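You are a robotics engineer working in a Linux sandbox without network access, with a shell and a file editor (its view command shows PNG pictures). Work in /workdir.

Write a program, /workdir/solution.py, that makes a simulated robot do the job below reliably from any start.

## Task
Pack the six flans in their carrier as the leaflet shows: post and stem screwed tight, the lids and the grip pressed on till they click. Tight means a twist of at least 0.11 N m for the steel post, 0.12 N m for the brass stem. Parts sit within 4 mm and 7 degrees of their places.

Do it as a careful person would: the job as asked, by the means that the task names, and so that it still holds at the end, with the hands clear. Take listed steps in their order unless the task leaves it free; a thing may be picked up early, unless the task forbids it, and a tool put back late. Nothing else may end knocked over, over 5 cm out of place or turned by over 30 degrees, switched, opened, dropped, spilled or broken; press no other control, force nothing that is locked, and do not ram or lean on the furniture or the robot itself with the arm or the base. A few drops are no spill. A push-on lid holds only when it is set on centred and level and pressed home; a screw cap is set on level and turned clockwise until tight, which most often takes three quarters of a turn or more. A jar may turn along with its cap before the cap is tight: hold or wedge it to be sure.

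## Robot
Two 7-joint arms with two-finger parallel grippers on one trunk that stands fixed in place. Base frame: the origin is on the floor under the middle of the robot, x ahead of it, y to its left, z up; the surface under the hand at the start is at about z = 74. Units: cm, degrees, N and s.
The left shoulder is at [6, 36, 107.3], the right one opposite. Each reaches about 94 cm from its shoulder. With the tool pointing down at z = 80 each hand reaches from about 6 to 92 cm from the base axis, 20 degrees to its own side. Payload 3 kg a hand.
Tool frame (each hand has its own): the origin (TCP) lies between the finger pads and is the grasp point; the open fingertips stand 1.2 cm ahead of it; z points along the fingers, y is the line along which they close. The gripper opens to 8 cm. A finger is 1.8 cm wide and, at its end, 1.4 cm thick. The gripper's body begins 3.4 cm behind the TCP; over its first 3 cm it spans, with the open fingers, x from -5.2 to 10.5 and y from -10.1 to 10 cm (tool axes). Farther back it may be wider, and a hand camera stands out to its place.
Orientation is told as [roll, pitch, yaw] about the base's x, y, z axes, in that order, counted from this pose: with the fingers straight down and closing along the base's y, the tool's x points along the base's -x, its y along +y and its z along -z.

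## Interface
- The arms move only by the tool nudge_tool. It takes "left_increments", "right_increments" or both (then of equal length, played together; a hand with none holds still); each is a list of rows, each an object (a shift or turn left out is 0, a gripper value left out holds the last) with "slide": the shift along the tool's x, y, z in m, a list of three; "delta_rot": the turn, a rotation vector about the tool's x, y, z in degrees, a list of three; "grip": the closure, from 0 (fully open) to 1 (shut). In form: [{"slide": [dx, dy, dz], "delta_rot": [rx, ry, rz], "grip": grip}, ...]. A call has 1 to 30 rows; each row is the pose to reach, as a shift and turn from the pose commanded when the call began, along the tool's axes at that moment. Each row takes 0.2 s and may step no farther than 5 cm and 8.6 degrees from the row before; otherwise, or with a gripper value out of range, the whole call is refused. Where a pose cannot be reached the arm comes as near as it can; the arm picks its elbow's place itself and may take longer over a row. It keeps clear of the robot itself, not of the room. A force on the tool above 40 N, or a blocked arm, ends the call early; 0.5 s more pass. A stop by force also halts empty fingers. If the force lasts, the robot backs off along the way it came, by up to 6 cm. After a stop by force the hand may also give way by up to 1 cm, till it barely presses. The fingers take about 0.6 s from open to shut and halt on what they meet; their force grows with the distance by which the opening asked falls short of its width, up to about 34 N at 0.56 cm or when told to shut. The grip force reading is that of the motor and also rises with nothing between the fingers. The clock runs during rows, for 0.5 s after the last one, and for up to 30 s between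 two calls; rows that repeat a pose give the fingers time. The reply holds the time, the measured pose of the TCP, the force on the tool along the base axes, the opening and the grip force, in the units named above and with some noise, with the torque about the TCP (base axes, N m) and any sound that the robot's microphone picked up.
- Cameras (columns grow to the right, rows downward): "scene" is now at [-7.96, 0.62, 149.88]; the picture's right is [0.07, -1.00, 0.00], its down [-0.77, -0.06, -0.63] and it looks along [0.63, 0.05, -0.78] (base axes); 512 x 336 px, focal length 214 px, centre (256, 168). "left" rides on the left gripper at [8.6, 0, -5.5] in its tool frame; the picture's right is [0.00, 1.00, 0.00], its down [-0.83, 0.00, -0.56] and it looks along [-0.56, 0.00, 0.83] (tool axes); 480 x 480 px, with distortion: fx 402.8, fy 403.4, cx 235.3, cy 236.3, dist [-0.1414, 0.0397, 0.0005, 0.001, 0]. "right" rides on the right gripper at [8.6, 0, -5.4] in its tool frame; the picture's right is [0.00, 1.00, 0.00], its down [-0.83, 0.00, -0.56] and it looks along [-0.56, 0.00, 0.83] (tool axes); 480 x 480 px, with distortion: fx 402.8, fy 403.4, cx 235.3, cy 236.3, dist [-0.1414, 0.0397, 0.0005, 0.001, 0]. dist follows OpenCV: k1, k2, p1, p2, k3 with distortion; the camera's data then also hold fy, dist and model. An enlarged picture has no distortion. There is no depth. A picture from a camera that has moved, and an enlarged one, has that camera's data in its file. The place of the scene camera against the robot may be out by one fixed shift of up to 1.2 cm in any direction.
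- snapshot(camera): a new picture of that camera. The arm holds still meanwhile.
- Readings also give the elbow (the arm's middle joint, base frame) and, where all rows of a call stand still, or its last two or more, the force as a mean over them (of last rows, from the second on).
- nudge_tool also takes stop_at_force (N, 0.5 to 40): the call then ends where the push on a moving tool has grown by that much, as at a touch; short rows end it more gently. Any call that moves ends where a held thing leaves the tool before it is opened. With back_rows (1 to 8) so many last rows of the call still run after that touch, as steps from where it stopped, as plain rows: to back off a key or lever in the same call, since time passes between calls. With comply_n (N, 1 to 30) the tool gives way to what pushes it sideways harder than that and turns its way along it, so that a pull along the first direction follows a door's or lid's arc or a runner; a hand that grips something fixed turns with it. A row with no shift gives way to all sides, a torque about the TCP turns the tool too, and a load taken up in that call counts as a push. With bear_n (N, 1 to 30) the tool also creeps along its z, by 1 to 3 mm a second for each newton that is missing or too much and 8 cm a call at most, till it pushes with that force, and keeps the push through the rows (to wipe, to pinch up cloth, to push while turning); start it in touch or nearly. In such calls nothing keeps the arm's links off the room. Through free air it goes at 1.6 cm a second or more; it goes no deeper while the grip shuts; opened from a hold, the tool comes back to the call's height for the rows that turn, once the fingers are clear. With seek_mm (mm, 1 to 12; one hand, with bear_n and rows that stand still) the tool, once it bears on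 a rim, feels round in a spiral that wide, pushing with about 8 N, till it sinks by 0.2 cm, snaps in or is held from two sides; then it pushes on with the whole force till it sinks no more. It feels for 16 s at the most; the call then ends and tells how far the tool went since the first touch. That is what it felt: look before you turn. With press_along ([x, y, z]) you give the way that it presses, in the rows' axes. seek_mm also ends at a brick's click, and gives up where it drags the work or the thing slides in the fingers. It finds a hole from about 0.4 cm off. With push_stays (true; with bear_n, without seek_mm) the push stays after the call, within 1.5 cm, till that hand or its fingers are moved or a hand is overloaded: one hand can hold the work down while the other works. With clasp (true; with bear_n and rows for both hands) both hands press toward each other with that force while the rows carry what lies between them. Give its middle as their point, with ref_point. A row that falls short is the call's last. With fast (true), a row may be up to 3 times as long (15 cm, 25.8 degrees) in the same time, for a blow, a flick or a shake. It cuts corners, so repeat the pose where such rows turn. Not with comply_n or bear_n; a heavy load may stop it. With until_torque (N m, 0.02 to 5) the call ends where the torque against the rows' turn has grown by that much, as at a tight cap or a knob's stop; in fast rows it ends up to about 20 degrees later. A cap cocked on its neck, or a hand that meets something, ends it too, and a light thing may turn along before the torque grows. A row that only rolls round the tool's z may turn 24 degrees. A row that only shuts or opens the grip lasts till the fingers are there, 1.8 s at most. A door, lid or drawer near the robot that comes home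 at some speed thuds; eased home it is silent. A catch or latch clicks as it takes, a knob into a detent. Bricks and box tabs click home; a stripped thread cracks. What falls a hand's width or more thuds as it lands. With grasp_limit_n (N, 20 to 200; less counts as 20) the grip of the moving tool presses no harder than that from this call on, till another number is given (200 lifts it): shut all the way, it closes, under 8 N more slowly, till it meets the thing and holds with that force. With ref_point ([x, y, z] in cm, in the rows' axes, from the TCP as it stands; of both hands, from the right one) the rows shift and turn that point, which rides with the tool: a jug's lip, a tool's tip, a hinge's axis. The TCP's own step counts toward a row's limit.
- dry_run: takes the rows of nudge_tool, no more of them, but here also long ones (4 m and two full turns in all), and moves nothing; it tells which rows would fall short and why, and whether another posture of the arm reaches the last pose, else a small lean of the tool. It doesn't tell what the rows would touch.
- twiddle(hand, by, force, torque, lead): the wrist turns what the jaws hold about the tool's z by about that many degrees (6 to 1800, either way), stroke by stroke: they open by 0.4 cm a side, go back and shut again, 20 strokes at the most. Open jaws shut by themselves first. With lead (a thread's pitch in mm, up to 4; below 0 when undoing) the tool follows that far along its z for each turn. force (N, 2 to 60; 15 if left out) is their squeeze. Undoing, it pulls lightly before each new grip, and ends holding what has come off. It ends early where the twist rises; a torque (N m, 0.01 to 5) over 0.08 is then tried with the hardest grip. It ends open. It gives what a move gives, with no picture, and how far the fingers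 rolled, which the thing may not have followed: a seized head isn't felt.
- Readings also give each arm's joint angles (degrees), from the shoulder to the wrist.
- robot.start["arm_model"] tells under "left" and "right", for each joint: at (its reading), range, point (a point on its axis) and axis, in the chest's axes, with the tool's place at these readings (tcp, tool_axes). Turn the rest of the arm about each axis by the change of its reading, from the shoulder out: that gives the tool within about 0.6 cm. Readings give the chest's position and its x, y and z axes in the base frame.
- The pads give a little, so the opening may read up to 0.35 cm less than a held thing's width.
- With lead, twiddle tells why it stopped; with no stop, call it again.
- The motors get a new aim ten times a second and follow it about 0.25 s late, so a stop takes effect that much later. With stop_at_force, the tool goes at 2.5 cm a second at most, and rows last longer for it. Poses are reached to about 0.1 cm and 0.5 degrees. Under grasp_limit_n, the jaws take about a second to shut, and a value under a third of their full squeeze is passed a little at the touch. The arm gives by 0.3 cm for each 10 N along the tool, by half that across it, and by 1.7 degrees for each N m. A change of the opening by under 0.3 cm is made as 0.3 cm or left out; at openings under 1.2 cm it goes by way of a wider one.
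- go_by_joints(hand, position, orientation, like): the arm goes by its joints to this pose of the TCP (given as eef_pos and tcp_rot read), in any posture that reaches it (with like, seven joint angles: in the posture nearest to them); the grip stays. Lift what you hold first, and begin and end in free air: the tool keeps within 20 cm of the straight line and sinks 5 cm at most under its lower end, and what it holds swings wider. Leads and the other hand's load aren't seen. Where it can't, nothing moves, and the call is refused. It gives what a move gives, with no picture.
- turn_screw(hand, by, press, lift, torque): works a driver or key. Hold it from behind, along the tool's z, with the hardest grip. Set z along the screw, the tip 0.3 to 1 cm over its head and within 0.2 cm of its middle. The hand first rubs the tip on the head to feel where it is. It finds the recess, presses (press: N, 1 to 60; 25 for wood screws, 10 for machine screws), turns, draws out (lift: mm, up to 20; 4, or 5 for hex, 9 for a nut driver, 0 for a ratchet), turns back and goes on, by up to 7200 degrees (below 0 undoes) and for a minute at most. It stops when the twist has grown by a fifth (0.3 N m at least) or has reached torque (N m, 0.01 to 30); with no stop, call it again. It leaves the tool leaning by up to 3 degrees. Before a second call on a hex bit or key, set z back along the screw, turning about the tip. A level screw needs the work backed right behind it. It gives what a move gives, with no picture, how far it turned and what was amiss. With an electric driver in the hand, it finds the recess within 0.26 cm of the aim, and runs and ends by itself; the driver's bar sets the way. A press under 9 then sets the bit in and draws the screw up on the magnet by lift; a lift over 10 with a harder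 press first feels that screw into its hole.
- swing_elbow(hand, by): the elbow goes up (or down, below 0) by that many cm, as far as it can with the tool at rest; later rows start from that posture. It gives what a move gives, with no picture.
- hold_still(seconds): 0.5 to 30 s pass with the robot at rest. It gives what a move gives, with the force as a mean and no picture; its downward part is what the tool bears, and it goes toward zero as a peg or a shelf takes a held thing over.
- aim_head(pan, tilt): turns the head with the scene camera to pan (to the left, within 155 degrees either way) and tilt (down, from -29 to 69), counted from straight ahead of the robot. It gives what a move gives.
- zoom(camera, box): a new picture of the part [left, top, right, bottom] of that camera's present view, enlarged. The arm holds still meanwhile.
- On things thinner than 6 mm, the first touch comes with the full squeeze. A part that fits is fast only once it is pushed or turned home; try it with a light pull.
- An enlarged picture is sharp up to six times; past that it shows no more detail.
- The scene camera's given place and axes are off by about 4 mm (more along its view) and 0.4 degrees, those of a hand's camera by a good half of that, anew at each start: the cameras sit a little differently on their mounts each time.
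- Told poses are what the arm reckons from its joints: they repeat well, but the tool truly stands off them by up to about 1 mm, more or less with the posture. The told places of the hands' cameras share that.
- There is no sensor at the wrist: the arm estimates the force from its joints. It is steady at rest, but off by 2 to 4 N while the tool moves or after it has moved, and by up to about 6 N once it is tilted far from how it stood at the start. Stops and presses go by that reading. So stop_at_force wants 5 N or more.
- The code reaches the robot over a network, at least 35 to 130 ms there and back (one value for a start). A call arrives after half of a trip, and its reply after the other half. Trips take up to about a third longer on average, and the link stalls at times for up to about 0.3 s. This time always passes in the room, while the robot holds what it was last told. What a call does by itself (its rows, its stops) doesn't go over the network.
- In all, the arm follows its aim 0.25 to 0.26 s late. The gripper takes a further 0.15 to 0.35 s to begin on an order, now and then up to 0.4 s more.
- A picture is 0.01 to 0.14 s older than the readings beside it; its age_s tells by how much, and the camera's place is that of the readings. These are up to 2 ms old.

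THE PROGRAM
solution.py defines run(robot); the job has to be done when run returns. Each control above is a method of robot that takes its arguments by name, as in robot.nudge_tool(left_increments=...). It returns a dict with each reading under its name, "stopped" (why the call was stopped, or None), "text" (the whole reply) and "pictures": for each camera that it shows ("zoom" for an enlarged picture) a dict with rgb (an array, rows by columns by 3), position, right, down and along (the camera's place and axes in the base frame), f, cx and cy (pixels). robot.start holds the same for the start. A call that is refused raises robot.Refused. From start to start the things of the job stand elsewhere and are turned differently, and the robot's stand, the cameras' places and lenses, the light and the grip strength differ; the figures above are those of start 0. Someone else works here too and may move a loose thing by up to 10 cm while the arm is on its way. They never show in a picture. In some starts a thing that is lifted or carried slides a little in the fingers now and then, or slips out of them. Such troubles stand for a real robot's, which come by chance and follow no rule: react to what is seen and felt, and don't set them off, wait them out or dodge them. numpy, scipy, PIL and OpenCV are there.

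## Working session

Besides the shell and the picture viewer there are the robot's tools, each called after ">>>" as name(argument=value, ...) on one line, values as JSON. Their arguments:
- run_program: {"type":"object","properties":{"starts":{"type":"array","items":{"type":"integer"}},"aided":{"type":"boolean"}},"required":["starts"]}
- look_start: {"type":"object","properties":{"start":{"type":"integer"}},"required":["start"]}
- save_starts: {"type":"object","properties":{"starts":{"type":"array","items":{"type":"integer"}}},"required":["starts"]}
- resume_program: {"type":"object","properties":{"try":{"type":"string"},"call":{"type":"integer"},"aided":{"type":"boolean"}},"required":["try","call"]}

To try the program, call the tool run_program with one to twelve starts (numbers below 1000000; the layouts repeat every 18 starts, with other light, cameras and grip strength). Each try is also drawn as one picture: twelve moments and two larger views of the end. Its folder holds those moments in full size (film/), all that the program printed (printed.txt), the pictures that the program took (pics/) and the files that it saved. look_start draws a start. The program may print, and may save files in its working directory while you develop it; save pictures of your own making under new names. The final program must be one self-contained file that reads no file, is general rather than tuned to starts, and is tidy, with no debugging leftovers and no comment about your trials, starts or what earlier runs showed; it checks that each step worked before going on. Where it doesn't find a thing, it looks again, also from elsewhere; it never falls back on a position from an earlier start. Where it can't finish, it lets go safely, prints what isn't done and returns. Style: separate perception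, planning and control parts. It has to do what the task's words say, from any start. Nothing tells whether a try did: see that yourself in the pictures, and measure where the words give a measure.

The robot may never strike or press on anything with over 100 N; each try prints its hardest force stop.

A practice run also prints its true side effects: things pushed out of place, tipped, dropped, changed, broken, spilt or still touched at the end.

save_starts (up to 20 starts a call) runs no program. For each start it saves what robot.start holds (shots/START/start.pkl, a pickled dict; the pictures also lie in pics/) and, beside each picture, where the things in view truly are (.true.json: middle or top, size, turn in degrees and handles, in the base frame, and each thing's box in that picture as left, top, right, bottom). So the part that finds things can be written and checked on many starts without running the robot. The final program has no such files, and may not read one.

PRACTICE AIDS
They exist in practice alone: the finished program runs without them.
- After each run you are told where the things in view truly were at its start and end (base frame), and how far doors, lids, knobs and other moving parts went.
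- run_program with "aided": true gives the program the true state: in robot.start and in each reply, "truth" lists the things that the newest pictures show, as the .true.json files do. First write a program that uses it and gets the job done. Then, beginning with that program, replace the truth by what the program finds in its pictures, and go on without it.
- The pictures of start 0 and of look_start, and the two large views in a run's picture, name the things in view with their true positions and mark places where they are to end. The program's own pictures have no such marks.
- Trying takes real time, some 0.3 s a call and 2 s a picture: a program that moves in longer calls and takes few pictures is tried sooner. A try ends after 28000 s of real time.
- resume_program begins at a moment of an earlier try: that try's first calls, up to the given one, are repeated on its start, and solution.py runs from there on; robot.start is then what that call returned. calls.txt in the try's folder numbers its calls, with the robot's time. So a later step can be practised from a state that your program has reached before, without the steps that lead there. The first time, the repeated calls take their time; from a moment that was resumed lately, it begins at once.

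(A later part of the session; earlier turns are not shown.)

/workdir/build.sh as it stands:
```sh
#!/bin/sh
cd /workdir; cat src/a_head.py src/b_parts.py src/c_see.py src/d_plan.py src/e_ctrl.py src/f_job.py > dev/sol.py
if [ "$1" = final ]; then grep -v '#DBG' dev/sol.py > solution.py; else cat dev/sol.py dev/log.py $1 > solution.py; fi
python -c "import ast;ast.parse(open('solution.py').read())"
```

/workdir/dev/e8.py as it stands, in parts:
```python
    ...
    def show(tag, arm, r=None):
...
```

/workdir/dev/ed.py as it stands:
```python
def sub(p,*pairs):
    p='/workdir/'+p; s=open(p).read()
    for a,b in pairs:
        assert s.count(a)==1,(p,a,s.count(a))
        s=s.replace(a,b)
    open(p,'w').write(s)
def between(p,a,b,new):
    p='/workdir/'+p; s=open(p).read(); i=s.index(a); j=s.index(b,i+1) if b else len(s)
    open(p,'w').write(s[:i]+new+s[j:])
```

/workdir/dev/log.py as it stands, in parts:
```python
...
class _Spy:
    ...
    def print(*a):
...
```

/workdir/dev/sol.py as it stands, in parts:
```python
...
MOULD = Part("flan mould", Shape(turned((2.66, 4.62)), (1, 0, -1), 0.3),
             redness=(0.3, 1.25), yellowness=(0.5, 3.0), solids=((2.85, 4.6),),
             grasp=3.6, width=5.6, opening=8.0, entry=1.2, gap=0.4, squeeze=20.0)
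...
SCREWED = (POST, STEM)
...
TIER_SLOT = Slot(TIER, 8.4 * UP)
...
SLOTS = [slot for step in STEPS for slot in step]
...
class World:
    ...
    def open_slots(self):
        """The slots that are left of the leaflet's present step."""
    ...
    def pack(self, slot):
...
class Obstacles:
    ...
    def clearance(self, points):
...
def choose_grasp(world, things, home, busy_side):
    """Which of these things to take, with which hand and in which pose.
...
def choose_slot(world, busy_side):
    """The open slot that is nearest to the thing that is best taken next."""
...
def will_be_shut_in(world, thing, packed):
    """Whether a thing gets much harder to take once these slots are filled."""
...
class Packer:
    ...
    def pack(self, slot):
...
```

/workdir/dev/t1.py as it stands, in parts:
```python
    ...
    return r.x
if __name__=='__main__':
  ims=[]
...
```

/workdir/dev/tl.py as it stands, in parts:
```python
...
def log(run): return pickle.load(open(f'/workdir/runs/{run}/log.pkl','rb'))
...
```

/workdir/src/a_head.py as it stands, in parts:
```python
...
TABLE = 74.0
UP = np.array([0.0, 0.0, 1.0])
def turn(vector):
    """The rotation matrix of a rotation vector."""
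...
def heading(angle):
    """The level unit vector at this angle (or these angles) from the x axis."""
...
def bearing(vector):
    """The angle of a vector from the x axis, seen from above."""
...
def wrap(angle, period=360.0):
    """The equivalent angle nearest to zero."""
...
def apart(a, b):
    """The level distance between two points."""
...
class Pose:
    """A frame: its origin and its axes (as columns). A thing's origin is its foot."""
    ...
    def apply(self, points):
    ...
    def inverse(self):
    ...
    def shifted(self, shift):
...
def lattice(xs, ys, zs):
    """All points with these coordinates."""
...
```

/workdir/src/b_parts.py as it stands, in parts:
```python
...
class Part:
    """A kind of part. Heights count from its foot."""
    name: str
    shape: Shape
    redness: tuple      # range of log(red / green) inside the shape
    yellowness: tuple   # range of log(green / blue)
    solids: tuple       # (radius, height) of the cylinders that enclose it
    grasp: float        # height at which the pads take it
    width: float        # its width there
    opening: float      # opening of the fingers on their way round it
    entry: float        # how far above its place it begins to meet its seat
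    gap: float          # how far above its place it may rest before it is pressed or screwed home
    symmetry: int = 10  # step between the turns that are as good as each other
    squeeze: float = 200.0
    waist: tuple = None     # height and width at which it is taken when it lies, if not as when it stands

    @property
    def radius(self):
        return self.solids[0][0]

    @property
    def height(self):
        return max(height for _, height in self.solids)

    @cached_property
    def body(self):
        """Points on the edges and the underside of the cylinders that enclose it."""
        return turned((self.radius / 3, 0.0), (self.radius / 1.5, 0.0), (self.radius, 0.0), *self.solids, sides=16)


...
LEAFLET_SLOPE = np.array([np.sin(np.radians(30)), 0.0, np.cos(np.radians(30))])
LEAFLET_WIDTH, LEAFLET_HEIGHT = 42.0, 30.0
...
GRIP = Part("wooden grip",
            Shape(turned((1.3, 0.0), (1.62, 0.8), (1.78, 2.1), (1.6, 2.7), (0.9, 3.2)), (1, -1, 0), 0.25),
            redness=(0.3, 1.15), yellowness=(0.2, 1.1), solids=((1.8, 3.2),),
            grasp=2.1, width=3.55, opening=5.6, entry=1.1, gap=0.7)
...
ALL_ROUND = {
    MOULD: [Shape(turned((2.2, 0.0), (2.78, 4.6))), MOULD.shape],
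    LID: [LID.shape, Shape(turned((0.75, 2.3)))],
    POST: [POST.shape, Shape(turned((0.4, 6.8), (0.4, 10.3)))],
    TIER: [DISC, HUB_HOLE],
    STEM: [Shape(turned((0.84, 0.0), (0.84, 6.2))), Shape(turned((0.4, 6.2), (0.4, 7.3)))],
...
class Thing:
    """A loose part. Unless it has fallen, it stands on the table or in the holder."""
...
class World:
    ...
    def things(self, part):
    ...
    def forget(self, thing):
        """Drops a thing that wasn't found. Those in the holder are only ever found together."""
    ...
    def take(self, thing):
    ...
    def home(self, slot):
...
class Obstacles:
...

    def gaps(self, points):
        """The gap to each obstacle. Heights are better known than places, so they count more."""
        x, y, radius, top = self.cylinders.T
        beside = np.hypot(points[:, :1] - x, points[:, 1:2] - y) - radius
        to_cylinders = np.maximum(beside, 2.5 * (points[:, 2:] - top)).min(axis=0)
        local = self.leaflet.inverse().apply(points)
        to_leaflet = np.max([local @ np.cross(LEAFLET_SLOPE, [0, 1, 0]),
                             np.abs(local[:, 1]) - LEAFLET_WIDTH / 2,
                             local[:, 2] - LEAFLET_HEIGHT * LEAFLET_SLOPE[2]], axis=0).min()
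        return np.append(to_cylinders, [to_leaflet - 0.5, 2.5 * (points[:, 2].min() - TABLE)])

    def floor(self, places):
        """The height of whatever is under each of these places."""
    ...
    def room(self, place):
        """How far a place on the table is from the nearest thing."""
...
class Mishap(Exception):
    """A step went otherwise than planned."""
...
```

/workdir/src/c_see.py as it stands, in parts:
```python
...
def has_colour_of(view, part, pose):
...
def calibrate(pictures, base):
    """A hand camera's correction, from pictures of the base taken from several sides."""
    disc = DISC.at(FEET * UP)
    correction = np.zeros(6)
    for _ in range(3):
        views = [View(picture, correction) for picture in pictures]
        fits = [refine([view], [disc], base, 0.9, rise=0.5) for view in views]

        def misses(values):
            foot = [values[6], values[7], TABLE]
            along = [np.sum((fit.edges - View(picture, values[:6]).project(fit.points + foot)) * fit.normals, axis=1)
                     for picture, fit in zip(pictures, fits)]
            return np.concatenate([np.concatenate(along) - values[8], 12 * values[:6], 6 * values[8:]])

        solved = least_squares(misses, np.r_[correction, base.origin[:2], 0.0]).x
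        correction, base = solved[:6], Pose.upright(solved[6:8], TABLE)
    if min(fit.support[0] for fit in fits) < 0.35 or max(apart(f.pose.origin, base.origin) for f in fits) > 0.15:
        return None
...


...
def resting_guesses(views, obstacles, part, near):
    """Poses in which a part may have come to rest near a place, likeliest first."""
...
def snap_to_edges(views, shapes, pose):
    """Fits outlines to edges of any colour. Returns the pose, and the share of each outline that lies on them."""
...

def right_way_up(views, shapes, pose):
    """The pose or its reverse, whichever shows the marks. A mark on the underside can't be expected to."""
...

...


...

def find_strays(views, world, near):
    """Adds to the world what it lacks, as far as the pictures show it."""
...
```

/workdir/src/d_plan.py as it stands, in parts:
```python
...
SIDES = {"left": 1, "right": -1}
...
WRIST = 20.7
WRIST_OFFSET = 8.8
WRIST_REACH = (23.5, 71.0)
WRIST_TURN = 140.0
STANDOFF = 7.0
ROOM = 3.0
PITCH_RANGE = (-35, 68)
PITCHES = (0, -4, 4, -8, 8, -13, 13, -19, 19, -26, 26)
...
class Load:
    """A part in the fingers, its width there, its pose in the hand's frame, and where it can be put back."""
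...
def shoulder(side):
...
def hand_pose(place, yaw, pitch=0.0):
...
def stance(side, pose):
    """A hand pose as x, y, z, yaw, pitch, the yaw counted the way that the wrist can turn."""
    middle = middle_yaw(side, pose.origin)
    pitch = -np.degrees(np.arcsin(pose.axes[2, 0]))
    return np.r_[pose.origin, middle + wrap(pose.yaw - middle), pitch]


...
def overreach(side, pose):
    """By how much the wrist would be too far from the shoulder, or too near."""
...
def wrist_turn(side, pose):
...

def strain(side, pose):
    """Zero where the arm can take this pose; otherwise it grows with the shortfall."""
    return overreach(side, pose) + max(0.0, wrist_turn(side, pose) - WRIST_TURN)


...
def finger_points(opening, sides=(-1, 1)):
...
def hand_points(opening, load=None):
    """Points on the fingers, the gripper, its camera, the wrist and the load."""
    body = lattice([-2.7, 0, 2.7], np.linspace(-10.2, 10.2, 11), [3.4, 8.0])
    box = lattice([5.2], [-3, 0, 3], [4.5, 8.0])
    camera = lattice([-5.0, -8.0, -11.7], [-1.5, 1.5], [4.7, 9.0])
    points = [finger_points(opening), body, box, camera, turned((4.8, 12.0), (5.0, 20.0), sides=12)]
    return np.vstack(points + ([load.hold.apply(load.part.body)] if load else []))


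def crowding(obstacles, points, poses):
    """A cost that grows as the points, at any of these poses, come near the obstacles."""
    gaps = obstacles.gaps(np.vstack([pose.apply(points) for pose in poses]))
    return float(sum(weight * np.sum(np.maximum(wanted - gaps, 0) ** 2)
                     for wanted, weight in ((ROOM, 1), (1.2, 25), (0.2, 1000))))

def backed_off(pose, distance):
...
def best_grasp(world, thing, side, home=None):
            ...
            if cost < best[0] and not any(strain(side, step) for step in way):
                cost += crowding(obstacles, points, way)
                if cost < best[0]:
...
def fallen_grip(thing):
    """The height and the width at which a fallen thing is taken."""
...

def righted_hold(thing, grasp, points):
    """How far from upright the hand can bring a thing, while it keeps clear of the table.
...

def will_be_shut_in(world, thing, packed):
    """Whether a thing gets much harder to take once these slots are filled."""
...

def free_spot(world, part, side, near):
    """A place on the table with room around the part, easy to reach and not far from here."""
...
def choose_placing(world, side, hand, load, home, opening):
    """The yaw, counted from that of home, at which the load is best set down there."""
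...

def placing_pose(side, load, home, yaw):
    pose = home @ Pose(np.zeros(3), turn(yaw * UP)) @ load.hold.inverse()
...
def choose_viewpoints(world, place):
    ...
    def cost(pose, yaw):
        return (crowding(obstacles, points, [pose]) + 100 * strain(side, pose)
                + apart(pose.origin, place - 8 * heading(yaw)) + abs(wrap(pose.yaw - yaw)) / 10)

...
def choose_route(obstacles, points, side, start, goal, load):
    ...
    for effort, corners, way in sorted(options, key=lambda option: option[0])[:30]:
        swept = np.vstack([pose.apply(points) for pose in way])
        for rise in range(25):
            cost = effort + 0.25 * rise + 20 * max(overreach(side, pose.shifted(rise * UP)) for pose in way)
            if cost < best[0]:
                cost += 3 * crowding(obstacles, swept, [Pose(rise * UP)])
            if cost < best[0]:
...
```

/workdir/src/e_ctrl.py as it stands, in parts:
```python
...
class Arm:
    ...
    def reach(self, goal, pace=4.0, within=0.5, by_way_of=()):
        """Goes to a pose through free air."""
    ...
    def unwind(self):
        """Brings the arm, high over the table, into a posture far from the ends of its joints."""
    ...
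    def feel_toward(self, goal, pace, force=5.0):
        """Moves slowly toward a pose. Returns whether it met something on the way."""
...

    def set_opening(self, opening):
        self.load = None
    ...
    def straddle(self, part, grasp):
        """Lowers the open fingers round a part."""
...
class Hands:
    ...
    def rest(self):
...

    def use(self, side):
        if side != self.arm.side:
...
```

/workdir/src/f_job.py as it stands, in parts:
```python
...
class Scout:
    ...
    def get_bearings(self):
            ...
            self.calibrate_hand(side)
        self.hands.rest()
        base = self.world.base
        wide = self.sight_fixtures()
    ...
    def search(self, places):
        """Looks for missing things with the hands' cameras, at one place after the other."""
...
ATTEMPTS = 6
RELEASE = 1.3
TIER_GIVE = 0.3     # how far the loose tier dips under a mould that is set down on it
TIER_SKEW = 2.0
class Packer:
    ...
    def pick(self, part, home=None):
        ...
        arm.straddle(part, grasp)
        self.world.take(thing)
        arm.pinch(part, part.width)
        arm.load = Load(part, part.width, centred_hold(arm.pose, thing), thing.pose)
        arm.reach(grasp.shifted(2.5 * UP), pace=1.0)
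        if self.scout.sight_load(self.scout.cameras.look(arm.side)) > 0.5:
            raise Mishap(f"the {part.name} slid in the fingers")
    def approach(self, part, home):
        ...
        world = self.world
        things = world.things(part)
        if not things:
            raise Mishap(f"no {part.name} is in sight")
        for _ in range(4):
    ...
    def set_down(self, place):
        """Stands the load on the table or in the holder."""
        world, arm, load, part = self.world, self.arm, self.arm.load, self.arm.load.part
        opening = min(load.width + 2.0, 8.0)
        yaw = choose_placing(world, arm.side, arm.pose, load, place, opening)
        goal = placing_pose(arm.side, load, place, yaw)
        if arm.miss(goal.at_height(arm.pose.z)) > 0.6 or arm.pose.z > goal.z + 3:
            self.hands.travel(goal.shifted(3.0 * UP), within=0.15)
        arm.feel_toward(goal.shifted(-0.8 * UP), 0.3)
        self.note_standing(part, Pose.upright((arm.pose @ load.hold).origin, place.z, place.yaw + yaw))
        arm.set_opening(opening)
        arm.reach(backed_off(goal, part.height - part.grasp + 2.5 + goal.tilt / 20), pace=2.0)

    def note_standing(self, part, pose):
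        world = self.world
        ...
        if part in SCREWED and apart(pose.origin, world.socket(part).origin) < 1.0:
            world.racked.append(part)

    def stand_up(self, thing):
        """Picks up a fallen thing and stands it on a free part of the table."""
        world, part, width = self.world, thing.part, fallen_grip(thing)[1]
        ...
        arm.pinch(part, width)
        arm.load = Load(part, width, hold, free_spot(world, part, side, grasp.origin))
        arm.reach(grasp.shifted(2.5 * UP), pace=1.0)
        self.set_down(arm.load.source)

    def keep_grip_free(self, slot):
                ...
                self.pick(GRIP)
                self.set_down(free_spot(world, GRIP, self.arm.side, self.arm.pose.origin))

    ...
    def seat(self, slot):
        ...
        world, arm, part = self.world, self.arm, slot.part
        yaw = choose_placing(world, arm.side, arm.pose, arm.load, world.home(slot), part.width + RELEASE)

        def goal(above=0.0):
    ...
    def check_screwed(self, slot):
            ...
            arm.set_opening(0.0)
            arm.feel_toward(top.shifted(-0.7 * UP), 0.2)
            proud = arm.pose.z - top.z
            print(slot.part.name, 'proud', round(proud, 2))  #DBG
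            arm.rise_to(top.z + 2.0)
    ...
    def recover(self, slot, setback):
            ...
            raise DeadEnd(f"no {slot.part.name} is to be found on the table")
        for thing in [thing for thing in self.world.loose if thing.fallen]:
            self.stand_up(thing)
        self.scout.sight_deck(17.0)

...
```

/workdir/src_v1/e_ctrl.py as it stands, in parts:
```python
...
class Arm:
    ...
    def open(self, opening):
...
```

```bash
cd /workdir && cp -r src src_v3a && python - <<'E'
exec(open('dev/ed.py').read())
sub('src/b_parts.py',
('''    def gaps(self, points):
        """The gap to each obstacle. Heights are better known than places, so they count more."""
        x, y, radius, top = self.cylinders.T
        beside = np.hypot(points[:, :1] - x, points[:, 1:2] - y) - radius
        to_cylinders = np.maximum(beside, 2.5 * (points[:, 2:] - top)).min(axis=0)
        local = self.leaflet.inverse().apply(points)
        to_leaflet = np.max([local @ np.cross(LEAFLET_SLOPE, [0, 1, 0]),
                             np.abs(local[:, 1]) - LEAFLET_WIDTH / 2,
                             local[:, 2] - LEAFLET_HEIGHT * LEAFLET_SLOPE[2]], axis=0).min()
        return np.append(to_cylinders, [to_leaflet - 0.5, 2.5 * (points[:, 2].min() - TABLE)])
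''','''    def gaps(self, points, sizes=0.0):
        """The gap from points, or balls, to each obstacle. Heights are better known than places, so they count more."""
        x, y, radius, top = self.cylinders.T[..., None]
        lowest = points[:, 2] - sizes
        beside = np.hypot(points[:, 0] - x, points[:, 1] - y) - np.maximum(radius, 0.9) - sizes
        to_cylinders = np.maximum(beside, 2.5 * (lowest - top)).min(axis=1)
        local = self.leaflet.inverse().apply(points)
        to_leaflet = np.max([local @ np.cross(LEAFLET_SLOPE, [0, 1, 0]),
                             np.abs(local[:, 1]) - LEAFLET_WIDTH / 2,
                             local[:, 2] - LEAFLET_HEIGHT * LEAFLET_SLOPE[2]], axis=0) - sizes
        return np.append(to_cylinders, [to_leaflet.min() - 0.5, 2.5 * (lowest.min() - TABLE)])
'''))
sub('src/d_plan.py',
('WRIST_OFFSET = 8.8\n','WRIST_OFFSET = 8.8\nWRIST_RADIUS = 5.0\n'),
('''def strain(side, pose):
    """Zero where the arm can take this pose; otherwise it grows with the shortfall."""
    return overreach(side, pose) + max(0.0, wrist_turn(side, pose) - WRIST_TURN)
''','''def wrist_bend(side, pose):
    """The axis about which the wrist is bent when the elbow is up. It shrinks as the wrist straightens."""
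    forearm = 0.6 * (pose.apply(WRIST * UP) - shoulder(side)) - 24 * UP
    return np.cross(pose.axes[:, 2], forearm / np.linalg.norm(forearm))


def wrist_joints(side, pose):
    """The middles of the bulky joints behind the hand."""
    axis, across = pose.axes[:, 2], wrist_bend(side, pose)
    across /= np.linalg.norm(across) + 1e-9
    hinge = WRIST_OFFSET * np.cross(axis, across) + np.outer([-8, 0, 8], across)
    return pose.apply(WRIST * UP) + np.vstack([4 * axis, hinge])


def strain(side, pose):
    """Zero where the arm can take this pose; otherwise it grows with the shortfall."""
    bend = wrist_bend(side, pose) @ heading(bearing(pose.origin - shoulder(side)) + 90)
    return overreach(side, pose) + max(0.0, wrist_turn(side, pose) - WRIST_TURN) + 10 * max(0.0, 0.12 - bend)
'''),
('''    body = lattice([-2.7, 0, 2.7], np.linspace(-10.2, 10.2, 11), [3.4, 8.0])
''','''    palm = lattice(np.linspace(-2.7, 2.7, 5), np.linspace(-10.2, 10.2, 19), [3.4])
    body = lattice([-2.7, 2.7], np.linspace(-10.2, 10.2, 11), [5.7, 8.0])
'''),
('[finger_points(opening), body,','[finger_points(opening), palm, body,'),
('''def crowding(obstacles, points, poses):
    """A cost that grows as the points, at any of these poses, come near the obstacles."""
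    gaps = obstacles.gaps(np.vstack([pose.apply(points) for pose in poses]))
''','''def sweep(side, points, poses):
    """The balls (x, y, z, radius) that these points of a hand, and its wrist, fill at these poses."""
    radii = np.append(np.zeros(len(points)), np.full(4, WRIST_RADIUS))
    return np.vstack([np.column_stack([np.vstack([pose.apply(points), wrist_joints(side, pose)]), radii])
                      for pose in poses])


def crowding(obstacles, balls):
    """A cost that grows as the balls come near the obstacles."""
    gaps = obstacles.gaps(balls[:, :3], balls[:, 3])
'''),
('                cost += crowding(obstacles, points, way)','                cost += crowding(obstacles, sweep(side, points, way))'),
('''        return (crowding(obstacles, points, [pose]) + 100 * strain(side, pose)
''','''        return (crowding(obstacles, sweep(side, points, [pose])) + 100 * strain(side, pose)
'''),
('        swept = np.vstack([pose.apply(points) for pose in way])\n','        swept = sweep(side, points, way)\n'),
('crowding(obstacles, swept, [Pose(rise * UP)])','crowding(obstacles, swept + [0, 0, rise, 0])'),
)
between('src/d_plan.py','def righted_hold','def will_be_shut_in','''def setting_hold(part, hold, pitch):
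    """The hold by which to set a part down with this pitch: that of an upright foot at its lowest point."""
    hand = hand_pose(np.zeros(3), 0, pitch)
    return hand.inverse() @ Pose.upright((hand @ hold).origin, (hand @ hold).apply(part.body)[:, 2].min())


def righted_hold(thing, grasp, points):
    """A cost for how far from upright the hand can stand a thing, and the hold by which it does so.

    A thing that would topple again is only laid down elsewhere.
    """
    part, hold = thing.part, grasp.inverse() @ thing.pose
    upright = -np.degrees(np.arctan2(hold.axes[0, 2], hold.axes[2, 2]))
    tipping = np.degrees(np.arctan2(part.radius, part.height / 2))
    for pitch in np.linspace(np.clip(upright, *PITCH_RANGE), 0, 15):
        lean, righted = abs(upright - pitch) / tipping, setting_hold(part, hold, pitch)
        if lean > (1.0 if part.radius < part.height else 1.5):
            break
        if righted.inverse().apply(points)[:, 2].min() > 0.4:
            return 40 * lean ** 2, righted
    return 120.0, setting_hold(part, hold, stance("left", grasp)[4])


def righting_grasps(thing, points):
    """(cost, hand pose, hold) for ways to take a fallen thing so that a turn of the wrist rights it."""
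    axis = thing.pose.axes[:, 2]
    waist = thing.pose.apply(fallen_grip(thing)[0] * UP)
    for yaw in bearing(axis) + np.arange(0, 360, 15):
        roll = np.degrees(np.arcsin(abs(axis @ heading(yaw + 90))))
        for pitch in np.arange(*PITCH_RANGE, 5) if roll < 10 else ():
            for shy in (0.0, 0.5, 0.9):
                grasp = backed_off(hand_pose(waist, yaw, pitch), shy)
                cost, hold = righted_hold(thing, grasp, points)
                yield cost + roll + 0.15 * (abs(pitch) + hold.tilt) + 8 * shy, grasp, hold


def choose_righting(world, thing, opening):
    """With which hand and in which pose to take a fallen thing, and its hold once it is righted."""
    obstacles, points = world.obstacles(without=thing), hand_points(opening)
    best = (1000.0, None)
    for effort, grasp, hold in sorted(righting_grasps(thing, points), key=lambda option: option[0]):
        way = [backed_off(grasp, share * STANDOFF) for share in (0.0, 0.25, 0.5, 1.0)]
        for side in SIDES:
            cost = effort + (wrist_turn(side, grasp) / 70) ** 2 + 0.3 * max(0.0, -SIDES[side] * grasp.origin[1])
            if cost < best[0] and not any(strain(side, step) for step in way):
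                cost += crowding(obstacles, sweep(side, points, way))
                if cost < best[0]:
                    best = (cost, side, grasp, hold)
    if not best[1]:
        raise Mishap(f"no hand can get at the fallen {thing.part.name}")
    print('Righting', round(best[0]), best[1], stance(best[1], best[2]).round(1), round(best[3].tilt))  #DBG
    return best[1:]


''')
between('src/d_plan.py','def free_spot','def placing_pose','''def free_spot(world, side, hand, load):
    """A place on the table for the load: with room around it, easy to reach and not far from the hand."""
    obstacles = world.obstacles()

    def effort(place):
        shortfall = overreach(side, Pose(place + 3 * UP)) + overreach(side, Pose(place + [6, 0, 12]))
        return (2 * max(0.0, load.part.radius + 8 - obstacles.room(place)) ** 2
                + 4 * max(0.0, 23 - apart(place, world.base.origin)) + 50 * shortfall + apart(place, hand.origin) / 2)

    best = (np.inf, None)
    for place in sorted(lattice(np.arange(36, 70, 3), SIDES[side] * np.arange(-10, 48, 3), [TABLE]), key=effort):
        cost = effort(place)
        if cost < best[0]:
            cost += best_placing(obstacles, side, hand, load, Pose(place))[0]
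        if cost < best[0]:
            best = (cost, Pose(place))
    return best[1]


def best_placing(obstacles, side, hand, load, home):
    """The cost and the yaw, counted from that of home, of the best way to set the load down there."""
    points = hand_points(load.width + RELEASE)

    def cost(yaw):
        pose = placing_pose(side, load, home, yaw)
        swing = abs(stance(side, pose)[3] - stance(side, hand)[3])
        twist = pose.tilt / 10 * (wrist_turn(side, pose) / 100) ** 2
        way = [pose, backed_off(pose, STANDOFF)]
        return crowding(obstacles, sweep(side, points, way)) + 100 * strain(side, pose) + swing / 90 + twist

    return min((cost(yaw), yaw) for yaw in range(0, 360, load.part.symmetry))


''')
sub('src/d_plan.py',('STANDOFF = 7.0\n','STANDOFF = 7.0\nRELEASE = 1.3\n'),
('stance("left", grasp)[4]','grasp.pitch'),
('''    pitch = -np.degrees(np.arcsin(pose.axes[2, 0]))
    return np.r_[pose.origin, middle + wrap(pose.yaw - middle), pitch]''','''    return np.r_[pose.origin, middle + wrap(pose.yaw - middle), pose.pitch]'''))
sub('src/a_head.py',('''    @property
    def tilt(self):''','''    @property
    def pitch(self):
        return float(-np.degrees(np.arcsin(np.clip(self.axes[2, 0], -1, 1))))

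    @property
    def tilt(self):'''))
sub('src/e_ctrl.py',
('''    @property
    def points(self):''','''    @property
    def elbow_inset(self):
        """How far the elbow stands from the shoulder toward the head."""
        return SIDES[self.side] * (shoulder(self.side)[1] - self.readings[f"{self.side}_elbow"][1])

    @property
    def points(self):'''),
('''    def set_opening(self, opening):''','''    def touch_down(self, goal):
        """Lowers the hand till it bears on something. Returns how far above the goal that is.

        The force reading is rough, so an early stop is only believed if it comes again.
        """
        for _ in range(2):
            if self.pose.z > goal.z + 0.35:
                self.feel_toward(goal.shifted(-0.8 * UP), 0.2)
        return self.pose.z - goal.z

    def set_opening(self, opening):'''),
('''    def use(self, side):''','''    def withdraw(self):
        """Rests both arms so that the head can see the table."""
        self.rest()
        for side, arm in self.arms.items():
            if arm.elbow_inset > 7:
                self.use(side).unwind()
                self.rest()

    def use(self, side):'''))
sub('src/f_job.py',
('RELEASE = 1.3\n',''),
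('''        self.hands.rest()
        base = self.world.base''','''        self.hands.withdraw()
        base = self.world.base'''),
('''        self.hands.rest()
        cameras, world = self.cameras, self.world''','''        self.hands.withdraw()
        cameras, world = self.cameras, self.world'''),
('''        yaw = choose_placing(world, arm.side, arm.pose, load, place, opening)
''','''        _, yaw = best_placing(world.obstacles(), arm.side, arm.pose, load, place)
'''),
('''        arm.feel_toward(goal.shifted(-0.8 * UP), 0.3)
''','''        arm.touch_down(goal)
'''),
('''        yaw = choose_placing(world, arm.side, arm.pose, arm.load, world.home(slot), part.width + RELEASE)
''','''        _, yaw = best_placing(world.obstacles(), arm.side, arm.pose, arm.load, world.home(slot))
'''),
('''            arm.feel_toward(top.shifted(-0.7 * UP), 0.2)
            proud = arm.pose.z - top.z
''','''            proud = arm.touch_down(top)
'''),
('''        arm.load = Load(part, width, hold, free_spot(world, part, side, grasp.origin))
        arm.reach(grasp.shifted(2.5 * UP), pace=1.0)
        self.set_down(arm.load.source)
''','''        arm.load = load
        arm.reach(grasp.shifted(2.5 * UP), pace=1.0)
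        world.forget(self.set_down(load.source))
        self.scout.search([load.source.origin])
'''),
('''        world.take(thing)
        arm.straddle(part, grasp)
''','''        world.take(thing)
        load = Load(part, width, hold, thing.pose)
        load.source = free_spot(world, side, grasp, load)
        arm.straddle(part, grasp)
'''),
('"""Picks up a fallen thing and stands it on a free part of the table."""','"""Picks up a fallen thing, stands it on a free part of the table, and looks how it has come to rest."""'),
('"""Stands the load on the table or in the holder."""','"""Stands the load on the table or in the holder. Returns it as a loose thing."""'),
('        self.note_standing(part, Pose.upright((arm.pose @ load.hold).origin, place.z, place.yaw + yaw))','        thing = self.note_standing(part, Pose.upright((arm.pose @ load.hold).origin, place.z, place.yaw + yaw))'),
('''goal.tilt / 20), pace=2.0)
''','''goal.tilt / 20), pace=2.0)
        return thing
'''),
('''            world.racked.append(part)
''','''            world.racked.append(part)
        return world.loose[-1]
'''),
('free_spot(world, GRIP, self.arm.side, self.arm.pose.origin)','free_spot(world, self.arm.side, self.arm.pose, self.arm.load)'),
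('''        for thing in [thing for thing in self.world.loose if thing.fallen]:
            self.stand_up(thing)
''','''        for _ in range(3):
            for thing in [thing for thing in self.world.loose if thing.fallen]:
                self.stand_up(thing)
'''),
('''        things = world.things(part)
        if not things:
            raise Mishap(f"no {part.name} is in sight")''','''        things = [thing for thing in world.things(part) if not thing.fallen]
        if not things:
            raise Mishap(f"no standing {part.name} is in sight")'''),
)
between('src/c_see.py','def right_way_up','def find_strays','''def unrest(obstacles, part, pose):
    """How far a part would float over all that could bear it or, below zero, be sunk into the table."""
    body, rims = pose.apply(part.body), pose.apply(np.vstack([shape.points for shape in ALL_ROUND[part]]))
    return max(0.0, np.min(body[:, 2] - obstacles.floor(body))) + min(0.0, rims[:, 2].min() - TABLE)


def right_way_up(views, obstacles, part, pose):
    """The pose or its reverse, whichever is borne and shows the marks. A mark on the underside needn't show."""
    def merit(fit):
        (bulk, *marks), hidden = fit[1], fit[0].tilt > 120
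        misfit = max(0.0, abs(unrest(obstacles, part, fit[0])) - 0.4)
        return 2 * bulk + sum(max(mark, 0.25 * hidden) for mark in marks) - misfit

    shapes = ALL_ROUND[part]
    reverse = pose @ Pose(2 * shapes[0].points.mean(axis=0), turn([180, 0, 0]))
    return max((snap_to_edges(views, shapes, way) for way in (pose, reverse)), key=merit)[0]


def find_fallen(views, world, part, near):
    """A part that lies or stands near a place, in any attitude and on anything."""
    bulk, obstacles = ALL_ROUND[part][0], world.obstacles()
    middle = bulk.points.mean(axis=0)
    known = world.loose + [Thing(slot.part, world.home(slot)) for slot in world.packed]
    taken = [thing.pose.apply(ALL_ROUND[thing.part][0].points.mean(axis=0)) for thing in known]

    def count_near(pose, points):
        return sum(np.linalg.norm(pose.apply(middle) - point) < 1.5 for point in points)

    guesses = []
    for pose in resting_guesses(views, obstacles, part, near)[:1000]:
        if len(guesses) < 30 and not count_near(pose, taken) and count_near(pose, [g.apply(middle) for g in guesses]) < 6:
            guesses.append(pose)
    fits = [snap_to_edges(views, [bulk], pose) for pose in guesses]
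    fits = [(support[0], pose) for pose, support in fits if not count_near(pose, taken)]
    support, pose = max(fits, key=lambda fit: fit[0], default=(0.0, None))
    if support < 0.62:
        print(' no', part.name, pose and pose.origin.round(1), round(support, 2))  #DBG
        return None
    pose = right_way_up(views, obstacles, part, pose)
    print('Fallen', part.name, pose.apply(part.height / 2 * UP).round(1), round(pose.tilt), round(support, 2), 'unrest', round(unrest(obstacles, part, pose), 1))  #DBG
    if pose.tilt < 12 and pose.z < TABLE + 0.4:
        return Thing(part, Pose.upright(pose.apply(middle), TABLE))
    return Thing(part, pose.shifted(-np.clip(unrest(obstacles, part, pose), -0.6, 0.6) * UP), fallen=True)


''')
E
./build.sh; cat dev/t10.py
```

```text
exec(open('dev/tf.py').read())
seen={}
def out(*a): print('   ',*a[2:],end=' ')
sol.print=out
for run,G in groups(sys.argv[1]):
    e=G[-1]; w0=world(e); V=None
    T={}
    for g in G:
        for t in g['truth']: T[(t['name'],tuple(np.round(np.array(t['centre'])/2)))]=t
    for p in PARTS.values():
        if len(sys.argv)>2 and p.name.split()[-1] not in sys.argv[2:]: continue
        if not w0.missing(p) or p in w0.racked: continue
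        w=world(e)
        w.loose=[t for t in w.loose if not t.fallen or any(np.linalg.norm(t.pose.apply(t.part.height/2*UP)-q['centre'])<1.5 and q['name'].split()[-1]==t.part.name.split()[-1] for q in T.values())]
        known=[t.pose.apply(p.height/2*UP) for t in w.things(p)]+[w.home(s).apply(p.height/2*UP) for s in w.packed if s.part is p]
        C=[t for t in T.values() if t['name'].split()[-1]==p.name.split()[-1] and all(np.linalg.norm(k-t['centre'])>1.5 for k in known) and np.abs(np.subtract(t['centre'],e['place']))[:2].max()<17]
        V=V or views_of(G); print(run[-2:],e['n'],p.name.split()[-1],end=''); t0=time.time()
        f=find_fallen(V,w,p,e['place'])
        c=f and f.pose.apply(p.height/2*UP); t=f and min(C,key=lambda t:np.linalg.norm(c-t['centre']),default=None)
        print('OK' if t and np.linalg.norm(c-t['centre'])<0.5 and abs(f.pose.tilt-t['tilt'])<8 else f"BAD {[(t['centre'],t['tilt']) for t in C]}", round(time.time()-t0))
```

```bash
cd /workdir && (timeout 560 python dev/t10.py '015*' > /tmp/o1.txt 2>&1 & timeout 560 python dev/t10.py '016*' > /tmp/o2.txt 2>&1; wait); cat /tmp/o1.txt /tmp/o2.txt | grep -v "BAD \[\] " ; echo; cat /tmp/o1.txt /tmp/o2.txt | grep "BAD \[\] " | grep unrest;  cat /tmp/o1.txt /tmp/o2.txt | grep -c "BAD \[\] "
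```

```text
21 124 post    [ 55.7 -16.2  76. ] 0.58 BAD [([55.9, -11.1, 76.0], 90)] 7
21 147 stem    [ 66.7 -23.7  74.9] 92 0.93 unrest -0.0 OK 8
21 169 grip    [44.7  1.7 75.9] 74 0.94 unrest 0.0 OK 8
21 189 mould    [43.8  3.  76.6] 82 0.85 unrest 0.0 OK 8
21 213 lid    [45.1 -4.7 76.1] 17 0.93 unrest 0.0 OK 8
21 257 lid    [46.2  0.3 77.4] 135 0.74 unrest 0.0 OK 9
21 280 mould    [53.3  9.2 76.4] 179 0.89 unrest 0.0 OK 8
21 301 lid    [57.7  5.2 75.9] 13 0.9 unrest 0.0 OK 9
21 323 tier    [ 42.9 -15.2  78.5] 23 0.94 unrest -0.1 OK 8
23 110 post    [63.6  5.  76.3] 92 0.75 unrest 0.2 OK 7
23 138 grip    [ 69.6 -13.7  76. ] 71 0.99 unrest 0.0 OK 8
23 215 mould    [ 56.4 -12.2  79.5] 0.5 BAD [([53.7, -14.6, 76.3], 0)] 8
23 215 lid    [ 56.6 -11.9  77.6] 64 0.97 unrest 0.2 OK 8
23 237 mould    [59.9 -6.6 76.7] 79 0.79 unrest 0.0 OK 9
23 259 lid    [60.  19.  74.9] 169 0.96 unrest -0.3 BAD [([57.1, 7.7, 76.6], 30)] 9
23 282 tier    [54.6 -1.9 78.2] 20 0.88 unrest 0.0 OK 9
26 126 post    [61.6 13.7 75.2] 93 0.81 unrest 0.1 OK 8
26 170 grip    [67. 19. 76.] 93 0.77 unrest 0.0 OK 9
26 192 mould    [79.6 17.8 76.6] 83 0.85 unrest 0.0 OK 9
26 289 mould    [68.2 11.  84.3] 0.58 BAD [([79.6, 17.8, 76.5], 82)] 9
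26 289 lid    [60.5  3.6 75.9] 15 0.86 unrest -0.0 OK 9
28 56 post    [58.2 -3.4 75.1] 91 0.78 unrest 0.1 OK 9
28 78 stem    [40.2  0.6 76.1] 70 0.83 unrest 0.0 OK 8
28 101 grip    [24.3  9.4 75.8] 74 0.98 unrest 0.0 OK 9
28 121 mould    [51.7 23.9 76.6] 82 0.9 unrest 0.0 OK 9
28 142 lid    [34.8 22.6 75.1] 1 0.89 unrest -0.1 OK 9
28 186 lid    [26.5 -7.5 75. ] 172 0.94 unrest -0.2 OK 9
28 224 mould    [51.6 23.7 76.5] 86 0.74 unrest -0.1 OK 9
28 247 tier    [42.  18.6 77.7] 17 0.92 unrest -0.0 OK 9
21 53 mould    [68.6 -4.4 76.3] 3 0.89 unrest -0.1 OK 8
21 95 mould    [ 78.1 -47.3  76.4] 4 0.79 unrest -0.1 OK 8
21 189 lid    [41.2 37.1 75.1] 2 0.9 unrest -0.2 OK 8
21 334 mould    [51.1 -0.2 88.7] 0.51 BAD [([65.1, -25.5, 76.5], 82)] 8
21 343 mould    [ 88.1 -15.   76.7] 0.42 BAD [([65.1, -25.5, 76.5], 82)] 8
21 352 mould    [ 65.  -25.3  76.7] 79 0.89 unrest 0.0 OK 8
21 365 mould    [ 65.  -25.7  76.5] 86 0.76 unrest -0.2 OK 8
21 451 mould    [ 65.  -34.9  76.4] 10 0.82 unrest -0.3 OK 8
21 558 lid    [39.9 -8.6 75.2] 2 0.89 unrest -0.1 OK 9
23 170 post    [75.4  0.4 75.4] 0.4 BAD [([78.6, -7.5, 79.6], 0)] 8
23 203 post    [72.  -8.2 75.5] 97 0.74 unrest 0.4 OK 9
23 223 post    [72.2 -8.4 75.4] 89 0.79 unrest 0.3 OK 9
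23 244 post    [72.1 -8.3 74.9] 89 0.77 unrest -0.1 OK 9
23 265 post    [72.2 -8.5 75.4] 89 0.76 unrest 0.3 OK 9
26 297 lid    [67.8  1.3 88.3] 6 0.99 unrest 0.0 OK 10
26 399 grip    [41.4 -7.2 75.7] 1 0.99 unrest 0.1 OK 8
28 54 mould    [ 54.8 -10.   76.3] 3 0.86 unrest -0.1 OK 9
28 87 mould    [ 62.9 -45.2  76.4] 2 0.79 unrest -0.0 OK 9
28 136 mould    [62.  -4.5 76.2] 3 0.83 unrest -0.2 OK 9
28 307 mould    [ 41.2 -22.   76.5] 6 0.81 unrest -0.1 OK 9
28 402 lid    [45.3 37.7 75.2] 1 0.93 unrest 0.0 OK 8
28 433 lid    [48.9 34.6 76.7] 30 0.99 unrest 0.2 BAD [([49.1, 35.4, 75.4], 150)] 9

23 179 lid    [59.9 19.1 75. ] 169 0.98 unrest -0.3 BAD [] 9
28 224 lid    [37.8 17.1 76.3] 6 0.95 unrest 0.0 BAD [] 9
21 397 lid    [ 89.1 -33.5  76.5] 144 0.72 unrest 0.8 BAD [] 9
17
```

```bash
cd /workdir && python - <<'E'
exec(open('dev/ed.py').read())
sub('src/c_see.py',
('''def right_way_up(''','''def imbalance(obstacles, part, pose):
    """How far a part's middle would be beside the points on which it rests."""
    body = pose.apply(part.body)
    heights = body[:, 2] - obstacles.floor(body)
    feet = cv2.convexHull(body[heights < max(heights.min(), 0.0) + 0.5, :2].astype(np.float32))
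    return max(0.0, -cv2.pointPolygonTest(feet, pose.apply(part.height / 3 * UP)[:2].tolist(), True))


def right_way_up('''),
("misfit = max(0.0, abs(unrest(obstacles, part, fit[0])) - 0.4)","misfit = max(0.0, abs(unrest(obstacles, part, fit[0])) - 0.4) + 0.2 * imbalance(obstacles, part, fit[0])"),
('''    fits = [(support[0], pose) for pose, support in fits if not count_near(pose, taken)]
''','''    fits = [(support[0], pose) for pose, support in fits if not count_near(pose, taken)
            and (part is MOULD or sum(has_colour_of(view, part, pose) for view in views) > 1)]
'''))
E
./build.sh; (timeout 560 python dev/t10.py '015*' lid tier grip stem post > /tmp/o1.txt 2>&1 & timeout 560 python dev/t10.py '016*' lid tier grip stem post > /tmp/o2.txt 2>&1; wait); cat /tmp/o1.txt /tmp/o2.txt | grep -v "BAD \[\] " | grep -c OK; cat /tmp/o1.txt /tmp/o2.txt | grep -v "BAD \[\] " | grep -v OK ; echo; cat /tmp/o1.txt /tmp/o2.txt | grep "BAD \[\] " | grep unrest
```

```text
27
21 124 post    [ 55.7 -16.2  76. ] 0.58 BAD [([55.9, -11.1, 76.0], 90)] 8
21 257 lid    [47.   0.1 77.8] 56 0.74 unrest 0.0 BAD [([46.2, 0.2, 77.3], 134)] 9
21 323 tier    [ 43.5 -14.9  76.6] 157 0.94 unrest -0.2 BAD [([42.9, -15.2, 78.5], 23)] 9
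23 259 lid    [60.  19.  74.9] 169 0.96 unrest -0.3 BAD [([57.1, 7.7, 76.6], 30)] 9
23 170 post    None 0.0 BAD [([78.6, -7.5, 79.6], 0)] 8

23 179 lid    [59.9 19.1 75. ] 169 0.98 unrest -0.3 BAD [] 9
28 224 lid    [37.8 17.1 76.3] 6 0.95 unrest 0.0 BAD [] 9
```

```bash
cd /workdir && python - <<'E'
exec(open('dev/ed.py').read())
between('src/c_see.py','def imbalance','def right_way_up','''def imbalance(obstacles, part, pose):
    """How far the middle of a part with nothing to lean on would be beside the points on which it rests."""
    body = pose.apply(part.body)
    if obstacles.gaps(body)[:-1].min() < 1.0:
        return 0.0
    feet = cv2.convexHull(body[body[:, 2] < body[:, 2].min() + 0.5, :2].astype(np.float32))
    return max(0.0, -cv2.pointPolygonTest(feet, pose.apply(part.height / 3 * UP)[:2].tolist(), True))


''')
E
./build.sh; (timeout 560 python dev/t10.py '015_start21' lid tier > /tmp/o1.txt 2>&1 & timeout 560 python dev/t10.py '016_start28' lid > /tmp/o2.txt 2>&1; wait); cat /tmp/o1.txt /tmp/o2.txt | grep unrest; head -30 dev/t4.py dev/t5.py | cut -c1-220
```

```text
21 213 lid    [45.1 -4.7 76.1] 17 0.93 unrest 0.0 OK 9
21 257 lid    [46.2  0.3 77.4] 135 0.74 unrest 0.0 OK 9
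21 301 lid    [57.7  5.2 75.9] 13 0.9 unrest 0.0 OK 9
21 323 tier    [ 43.5 -14.9  76.6] 157 0.94 unrest -0.2 BAD [([42.9, -15.2, 78.5], 23)] 9
28 402 lid    [45.3 37.7 75.2] 1 0.93 unrest 0.0 OK 9
28 433 lid    [49.2 35.4 75.4] 147 0.99 unrest -0.1 OK 9
==> dev/t4.py <==
import sys,glob; sys.argv=sys.argv[:1]
__name__='x'; exec(open('dev/t1.py').read())
np.set_printoptions(suppress=True,precision=2,linewidth=200)
RIM = Shape(turned((2.66, 4.62)), (1, 0, -1), 0.3)
LID = Shape(turned((3.22, 0.0), (3.22, 0.87)), (1, 0, 0), 0.1)
GRIP = Shape(turned((1.3, 0.0), (1.62, .8), (1.78, 2.1), (1.6, 2.7),(0.9,3.2)), (1, -1, 0), 0.25)
STEM = Shape(turned((0.87, 2.0), (0.87, 6.7), (0.4, 7.8)), (0.5,0.5, -1), 0.3)
HOLDER = Shape(lattice([-5.55, 5.55], [-2.38, 2.38], [0, 2.0]), (0, -1, 0), 0.2)
BOARD = Shape(np.array([[s*0.5,y,s*0.866] for s in (0,30) for y in (-21,21)]),(1,0,0),0.15)
def hue(view,shape,pose):
    u=view.project(pose.apply(outline(view,shape,pose,24)[0])); c=u.mean(0)
    inner=c+np.array([0.2,0.45,0.7])[:,None,None]*(u-c)
    L=np.array([np.median(sample(view.log_colour[...,k],inner)) for k in range(3)])
    return L[0]-L[1],L[1]-L[2],L[0]
rows={}
for f in sorted(glob.glob('runs/011_*/log.pkl'))+sorted(glob.glob('runs/010_*/log.pkl')):
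    L=pickle.load(open(f,'rb')); T=L[0]['truth']; t0=time.time()
    if '011' in f: tiles=list(zip(L[1:5],[(41,33),(41,-33),(79,33),(79,-33)],[(21,35)]*4)); lf=L[5]
    else: tiles=[(L[1],(58,27),(36,38)),(L[2],(58,-27),(36,38))]; lf=L[3]
    v=View(lf['pic'],np.zeros(6))
    r=sorted([c for yaw in range(-20,21,4) for c in scan(v,BOARD,Pose.upright((80,0),74,yaw),(16,24),0.7)[:3]],key=lambda c:-c[0])
    fit=refine_level(v,BOARD,r[0][1],1.0,10); board=fit.pose
    print(f,'board',round(r[0][0],2),[(round(float(s),2),(p.origin-board.origin)[:2]) for s,p in r if apart(p.origin,board.origin)>3][:2],board.origin[:2],round(board.yaw,1),round(fit.support,2),round(time.time()-t0,2))
    for name,sh in (('mould',RIM),('lid',LID),('wooden',GRIP),('brass',STEM)):
        tr=[t for t in T if name in t['name']]; seen=set()
        for e,c,reach in tiles:
            v=View(e['pic'],np.zeros(6)); hull=cv2.convexHull(v.project(board.apply(BOARD.points)).astype(np.float32))
            for s,p in scan(v,sh,Pose.upright(c,74),reach,0.4)[:25]:
                if s<0.4: break
                if cv2.pointPolygonTest(hull,tuple(map(float,v.project(p.origin))),False)>0: continue

==> dev/t5.py <==
exec(open('dev/tl.py').read())
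for f in sorted(glob.glob('runs/011_*/world.pkl')):
    W=pickle.load(open(f,'rb')); w=World(**{k:Pose(o,a) for k,o,a in W[:3]},loose=[Thing(PARTS[k],Pose(o,a)) for k,o,a in W[3:]])
    side="right"; t=time.time(); s=f[9:16]
    for slot in SLOTS:
        try: th,side,g=choose_grasp(w,w.things(slot.part),w.home(slot),side)
        except Mishap as m: s+=' !!'+str(m); continue
        gaps=w.obstacles(without=th).gaps(g.apply(hand_points(th.part.opening)))
        w.loose.remove(th); load=Load(th.part,g.inverse()@th.pose,th.pose); rel=th.part.width+1.3
        yaw=choose_placing(w,side,g,load,w.home(slot),rel); goal=placing_pose(side,load,w.home(slot),yaw)
        if g.tilt>1 or gaps[:-1].min()<1.5 or strain(side,goal): s+=f" {th.part.name.split()[-1][:2]}{side[0].upper()}:{g.tilt:.0f}°,{gaps[:-1].min():.1f}/{w.obstacles().clearance(goal.apply(hand_points(rel))):.1f}{' STR
        w.pack(slot)
    print(s,round(time.time()-t,1), round(holder_viewpoint('right',w.holder).yaw))
for p in PATCHES[::3]:
    sd,v=choose_viewpoint(w,p); print(p,sd,v.origin,round(v.yaw))
```

```bash
cd /workdir && python - <<'E'
exec(open('dev/ed.py').read())
sub('src/c_see.py',("""        misfit = max(0.0, abs(unrest(obstacles, part, fit[0])) - 0.4) + 0.2 * imbalance(obstacles, part, fit[0])
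        return 2 * bulk + sum(max(mark, 0.25 * hidden) for mark in marks) - misfit
""","""        return (2 * bulk + sum(max(mark, 0.25 * (way.tilt > 120)) for mark in marks)
                - max(0.0, abs(unrest(obstacles, part, way)) - 0.4) - min(0.4, 0.2 * imbalance(obstacles, part, way)))
"""),("        (bulk, *marks), hidden = fit[1], fit[0].tilt > 120\n","        way, (bulk, *marks) = fit\n"))
E
./build.sh
cat > dev/t5.py <<'E'
exec(open('dev/tl.py').read())
sol.print=lambda *a:None
def worlds():
    seen=set()
    for f in sorted(glob.glob('runs/01[3-9]_*/log.pkl')+glob.glob('runs/0[2-9]*/log.pkl'))[::-1]:
        run=f.split('/')[1]; k=int(run.split('start')[1])%18
        if k in seen: continue
        E=[e for e in log(run) if len(e['loose'])==16]
        if not E: continue
        seen.add(k); w=world(E[0]); w.racked=list(SCREWED); yield run,w
if __name__=='__main__':
  for run,w in worlds():
    side="right"; t=time.time(); s=run[4:]
    while w.open_slots():
        slot=choose_slot(w,side)
        if slot is TIER_SLOT or not w.packed:
            built = SLOTS[:-1] if w.packed else SLOTS[:SLOTS.index(TIER_SLOT)]
            if will_be_shut_in(w,w.things(GRIP)[0],built):
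                th,side,g=choose_grasp(w,w.things(GRIP),None,side); w.take(th)
                p=free_spot(w,side,g,Load(GRIP,3.5,g.inverse()@th.pose,th.pose)); w.loose.append(Thing(GRIP,p)); s+=f' [grip{len(w.packed)} {apart(p.origin,th.pose.origin):.0f}]'
        th,side,g=choose_grasp(w,w.things(slot.part),w.home(slot),side)
        if not g: s+=' !!'+th.part.name; w.take(th); w.pack(slot); continue
        b=sweep(side,hand_points(th.part.opening),[g]); gaps=w.obstacles(without=th).gaps(b[:,:3],b[:,3])
        w.take(th); load=Load(th.part,th.part.width,g.inverse()@th.pose,th.pose)
        c,yaw=best_placing(w.obstacles(),side,g,load,w.home(slot)); goal=placing_pose(side,load,w.home(slot),yaw)
        cl=w.obstacles().clearance(goal.apply(hand_points(load.width+RELEASE)))
        if g.tilt>1 or gaps[:-1].min()<1.5 or strain(side,goal) or cl<0.5: s+=f" {th.part.name.split()[-1][:2]}{side[0].upper()}:{g.pitch:.0f}°,{gaps[:-1].min():.1f}/{cl:.1f}{' STRAIN' if strain(side,goal) else ''}"
        w.pack(slot)
    print(s,round(time.time()-t,1))
E
(python dev/t10.py 015_start21 tier; python dev/t10.py 016_start28 lid) | grep unrest & python dev/t5.py; wait
```

```text
21 323 tier    [ 42.9 -15.2  78.5] 23 0.94 unrest -0.1 OK 9
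28 402 lid    [45.3 37.7 75.2] 1 0.93 unrest 0.0 OK 9
28 433 lid    [49.2 35.4 75.4] 147 0.99 unrest -0.1 OK 9
start28 liL:-4°,7.2/1.0 liL:-13°,2.8/1.1 2.3
start26 moR:8°,2.8/1.4 liR:-4°,3.0/1.0 moR:-8°,5.8/3.0 liL:-4°,20.3/1.0 2.0
start23 moR:-8°,4.1/2.5 moR:-4°,6.6/2.9 grR:-19°,1.3/1.6 2.3
start21 moR:-19°,1.9/2.5 3.0
start40 [grip7 36] 3.2
start38 [grip7 8] moR:-19°,1.8/2.3 liL:4°,19.3/1.0 5.1
start37 1.4
start36 [grip7 30] 2.6
start35 moR:4°,5.6/2.5 grR:-4°,2.7/1.5 2.1
start34 [grip7 31] moR:-19°,5.5/2.5 liL:-19°,3.4/1.1 3.3
start33 [grip7 28] liL:-8°,1.6/1.0 liL:-13°,5.8/1.1 2.6
start30 liL:-8°,19.8/1.0 2.3
start29 [grip7 34] moR:-13°,3.0/2.4 2.1
start27 [grip0 38] moR:-8°,10.6/3.0 moR:-19°,8.4/2.5 3.1
start25 2.1
start24 [grip7 28] 2.5
```

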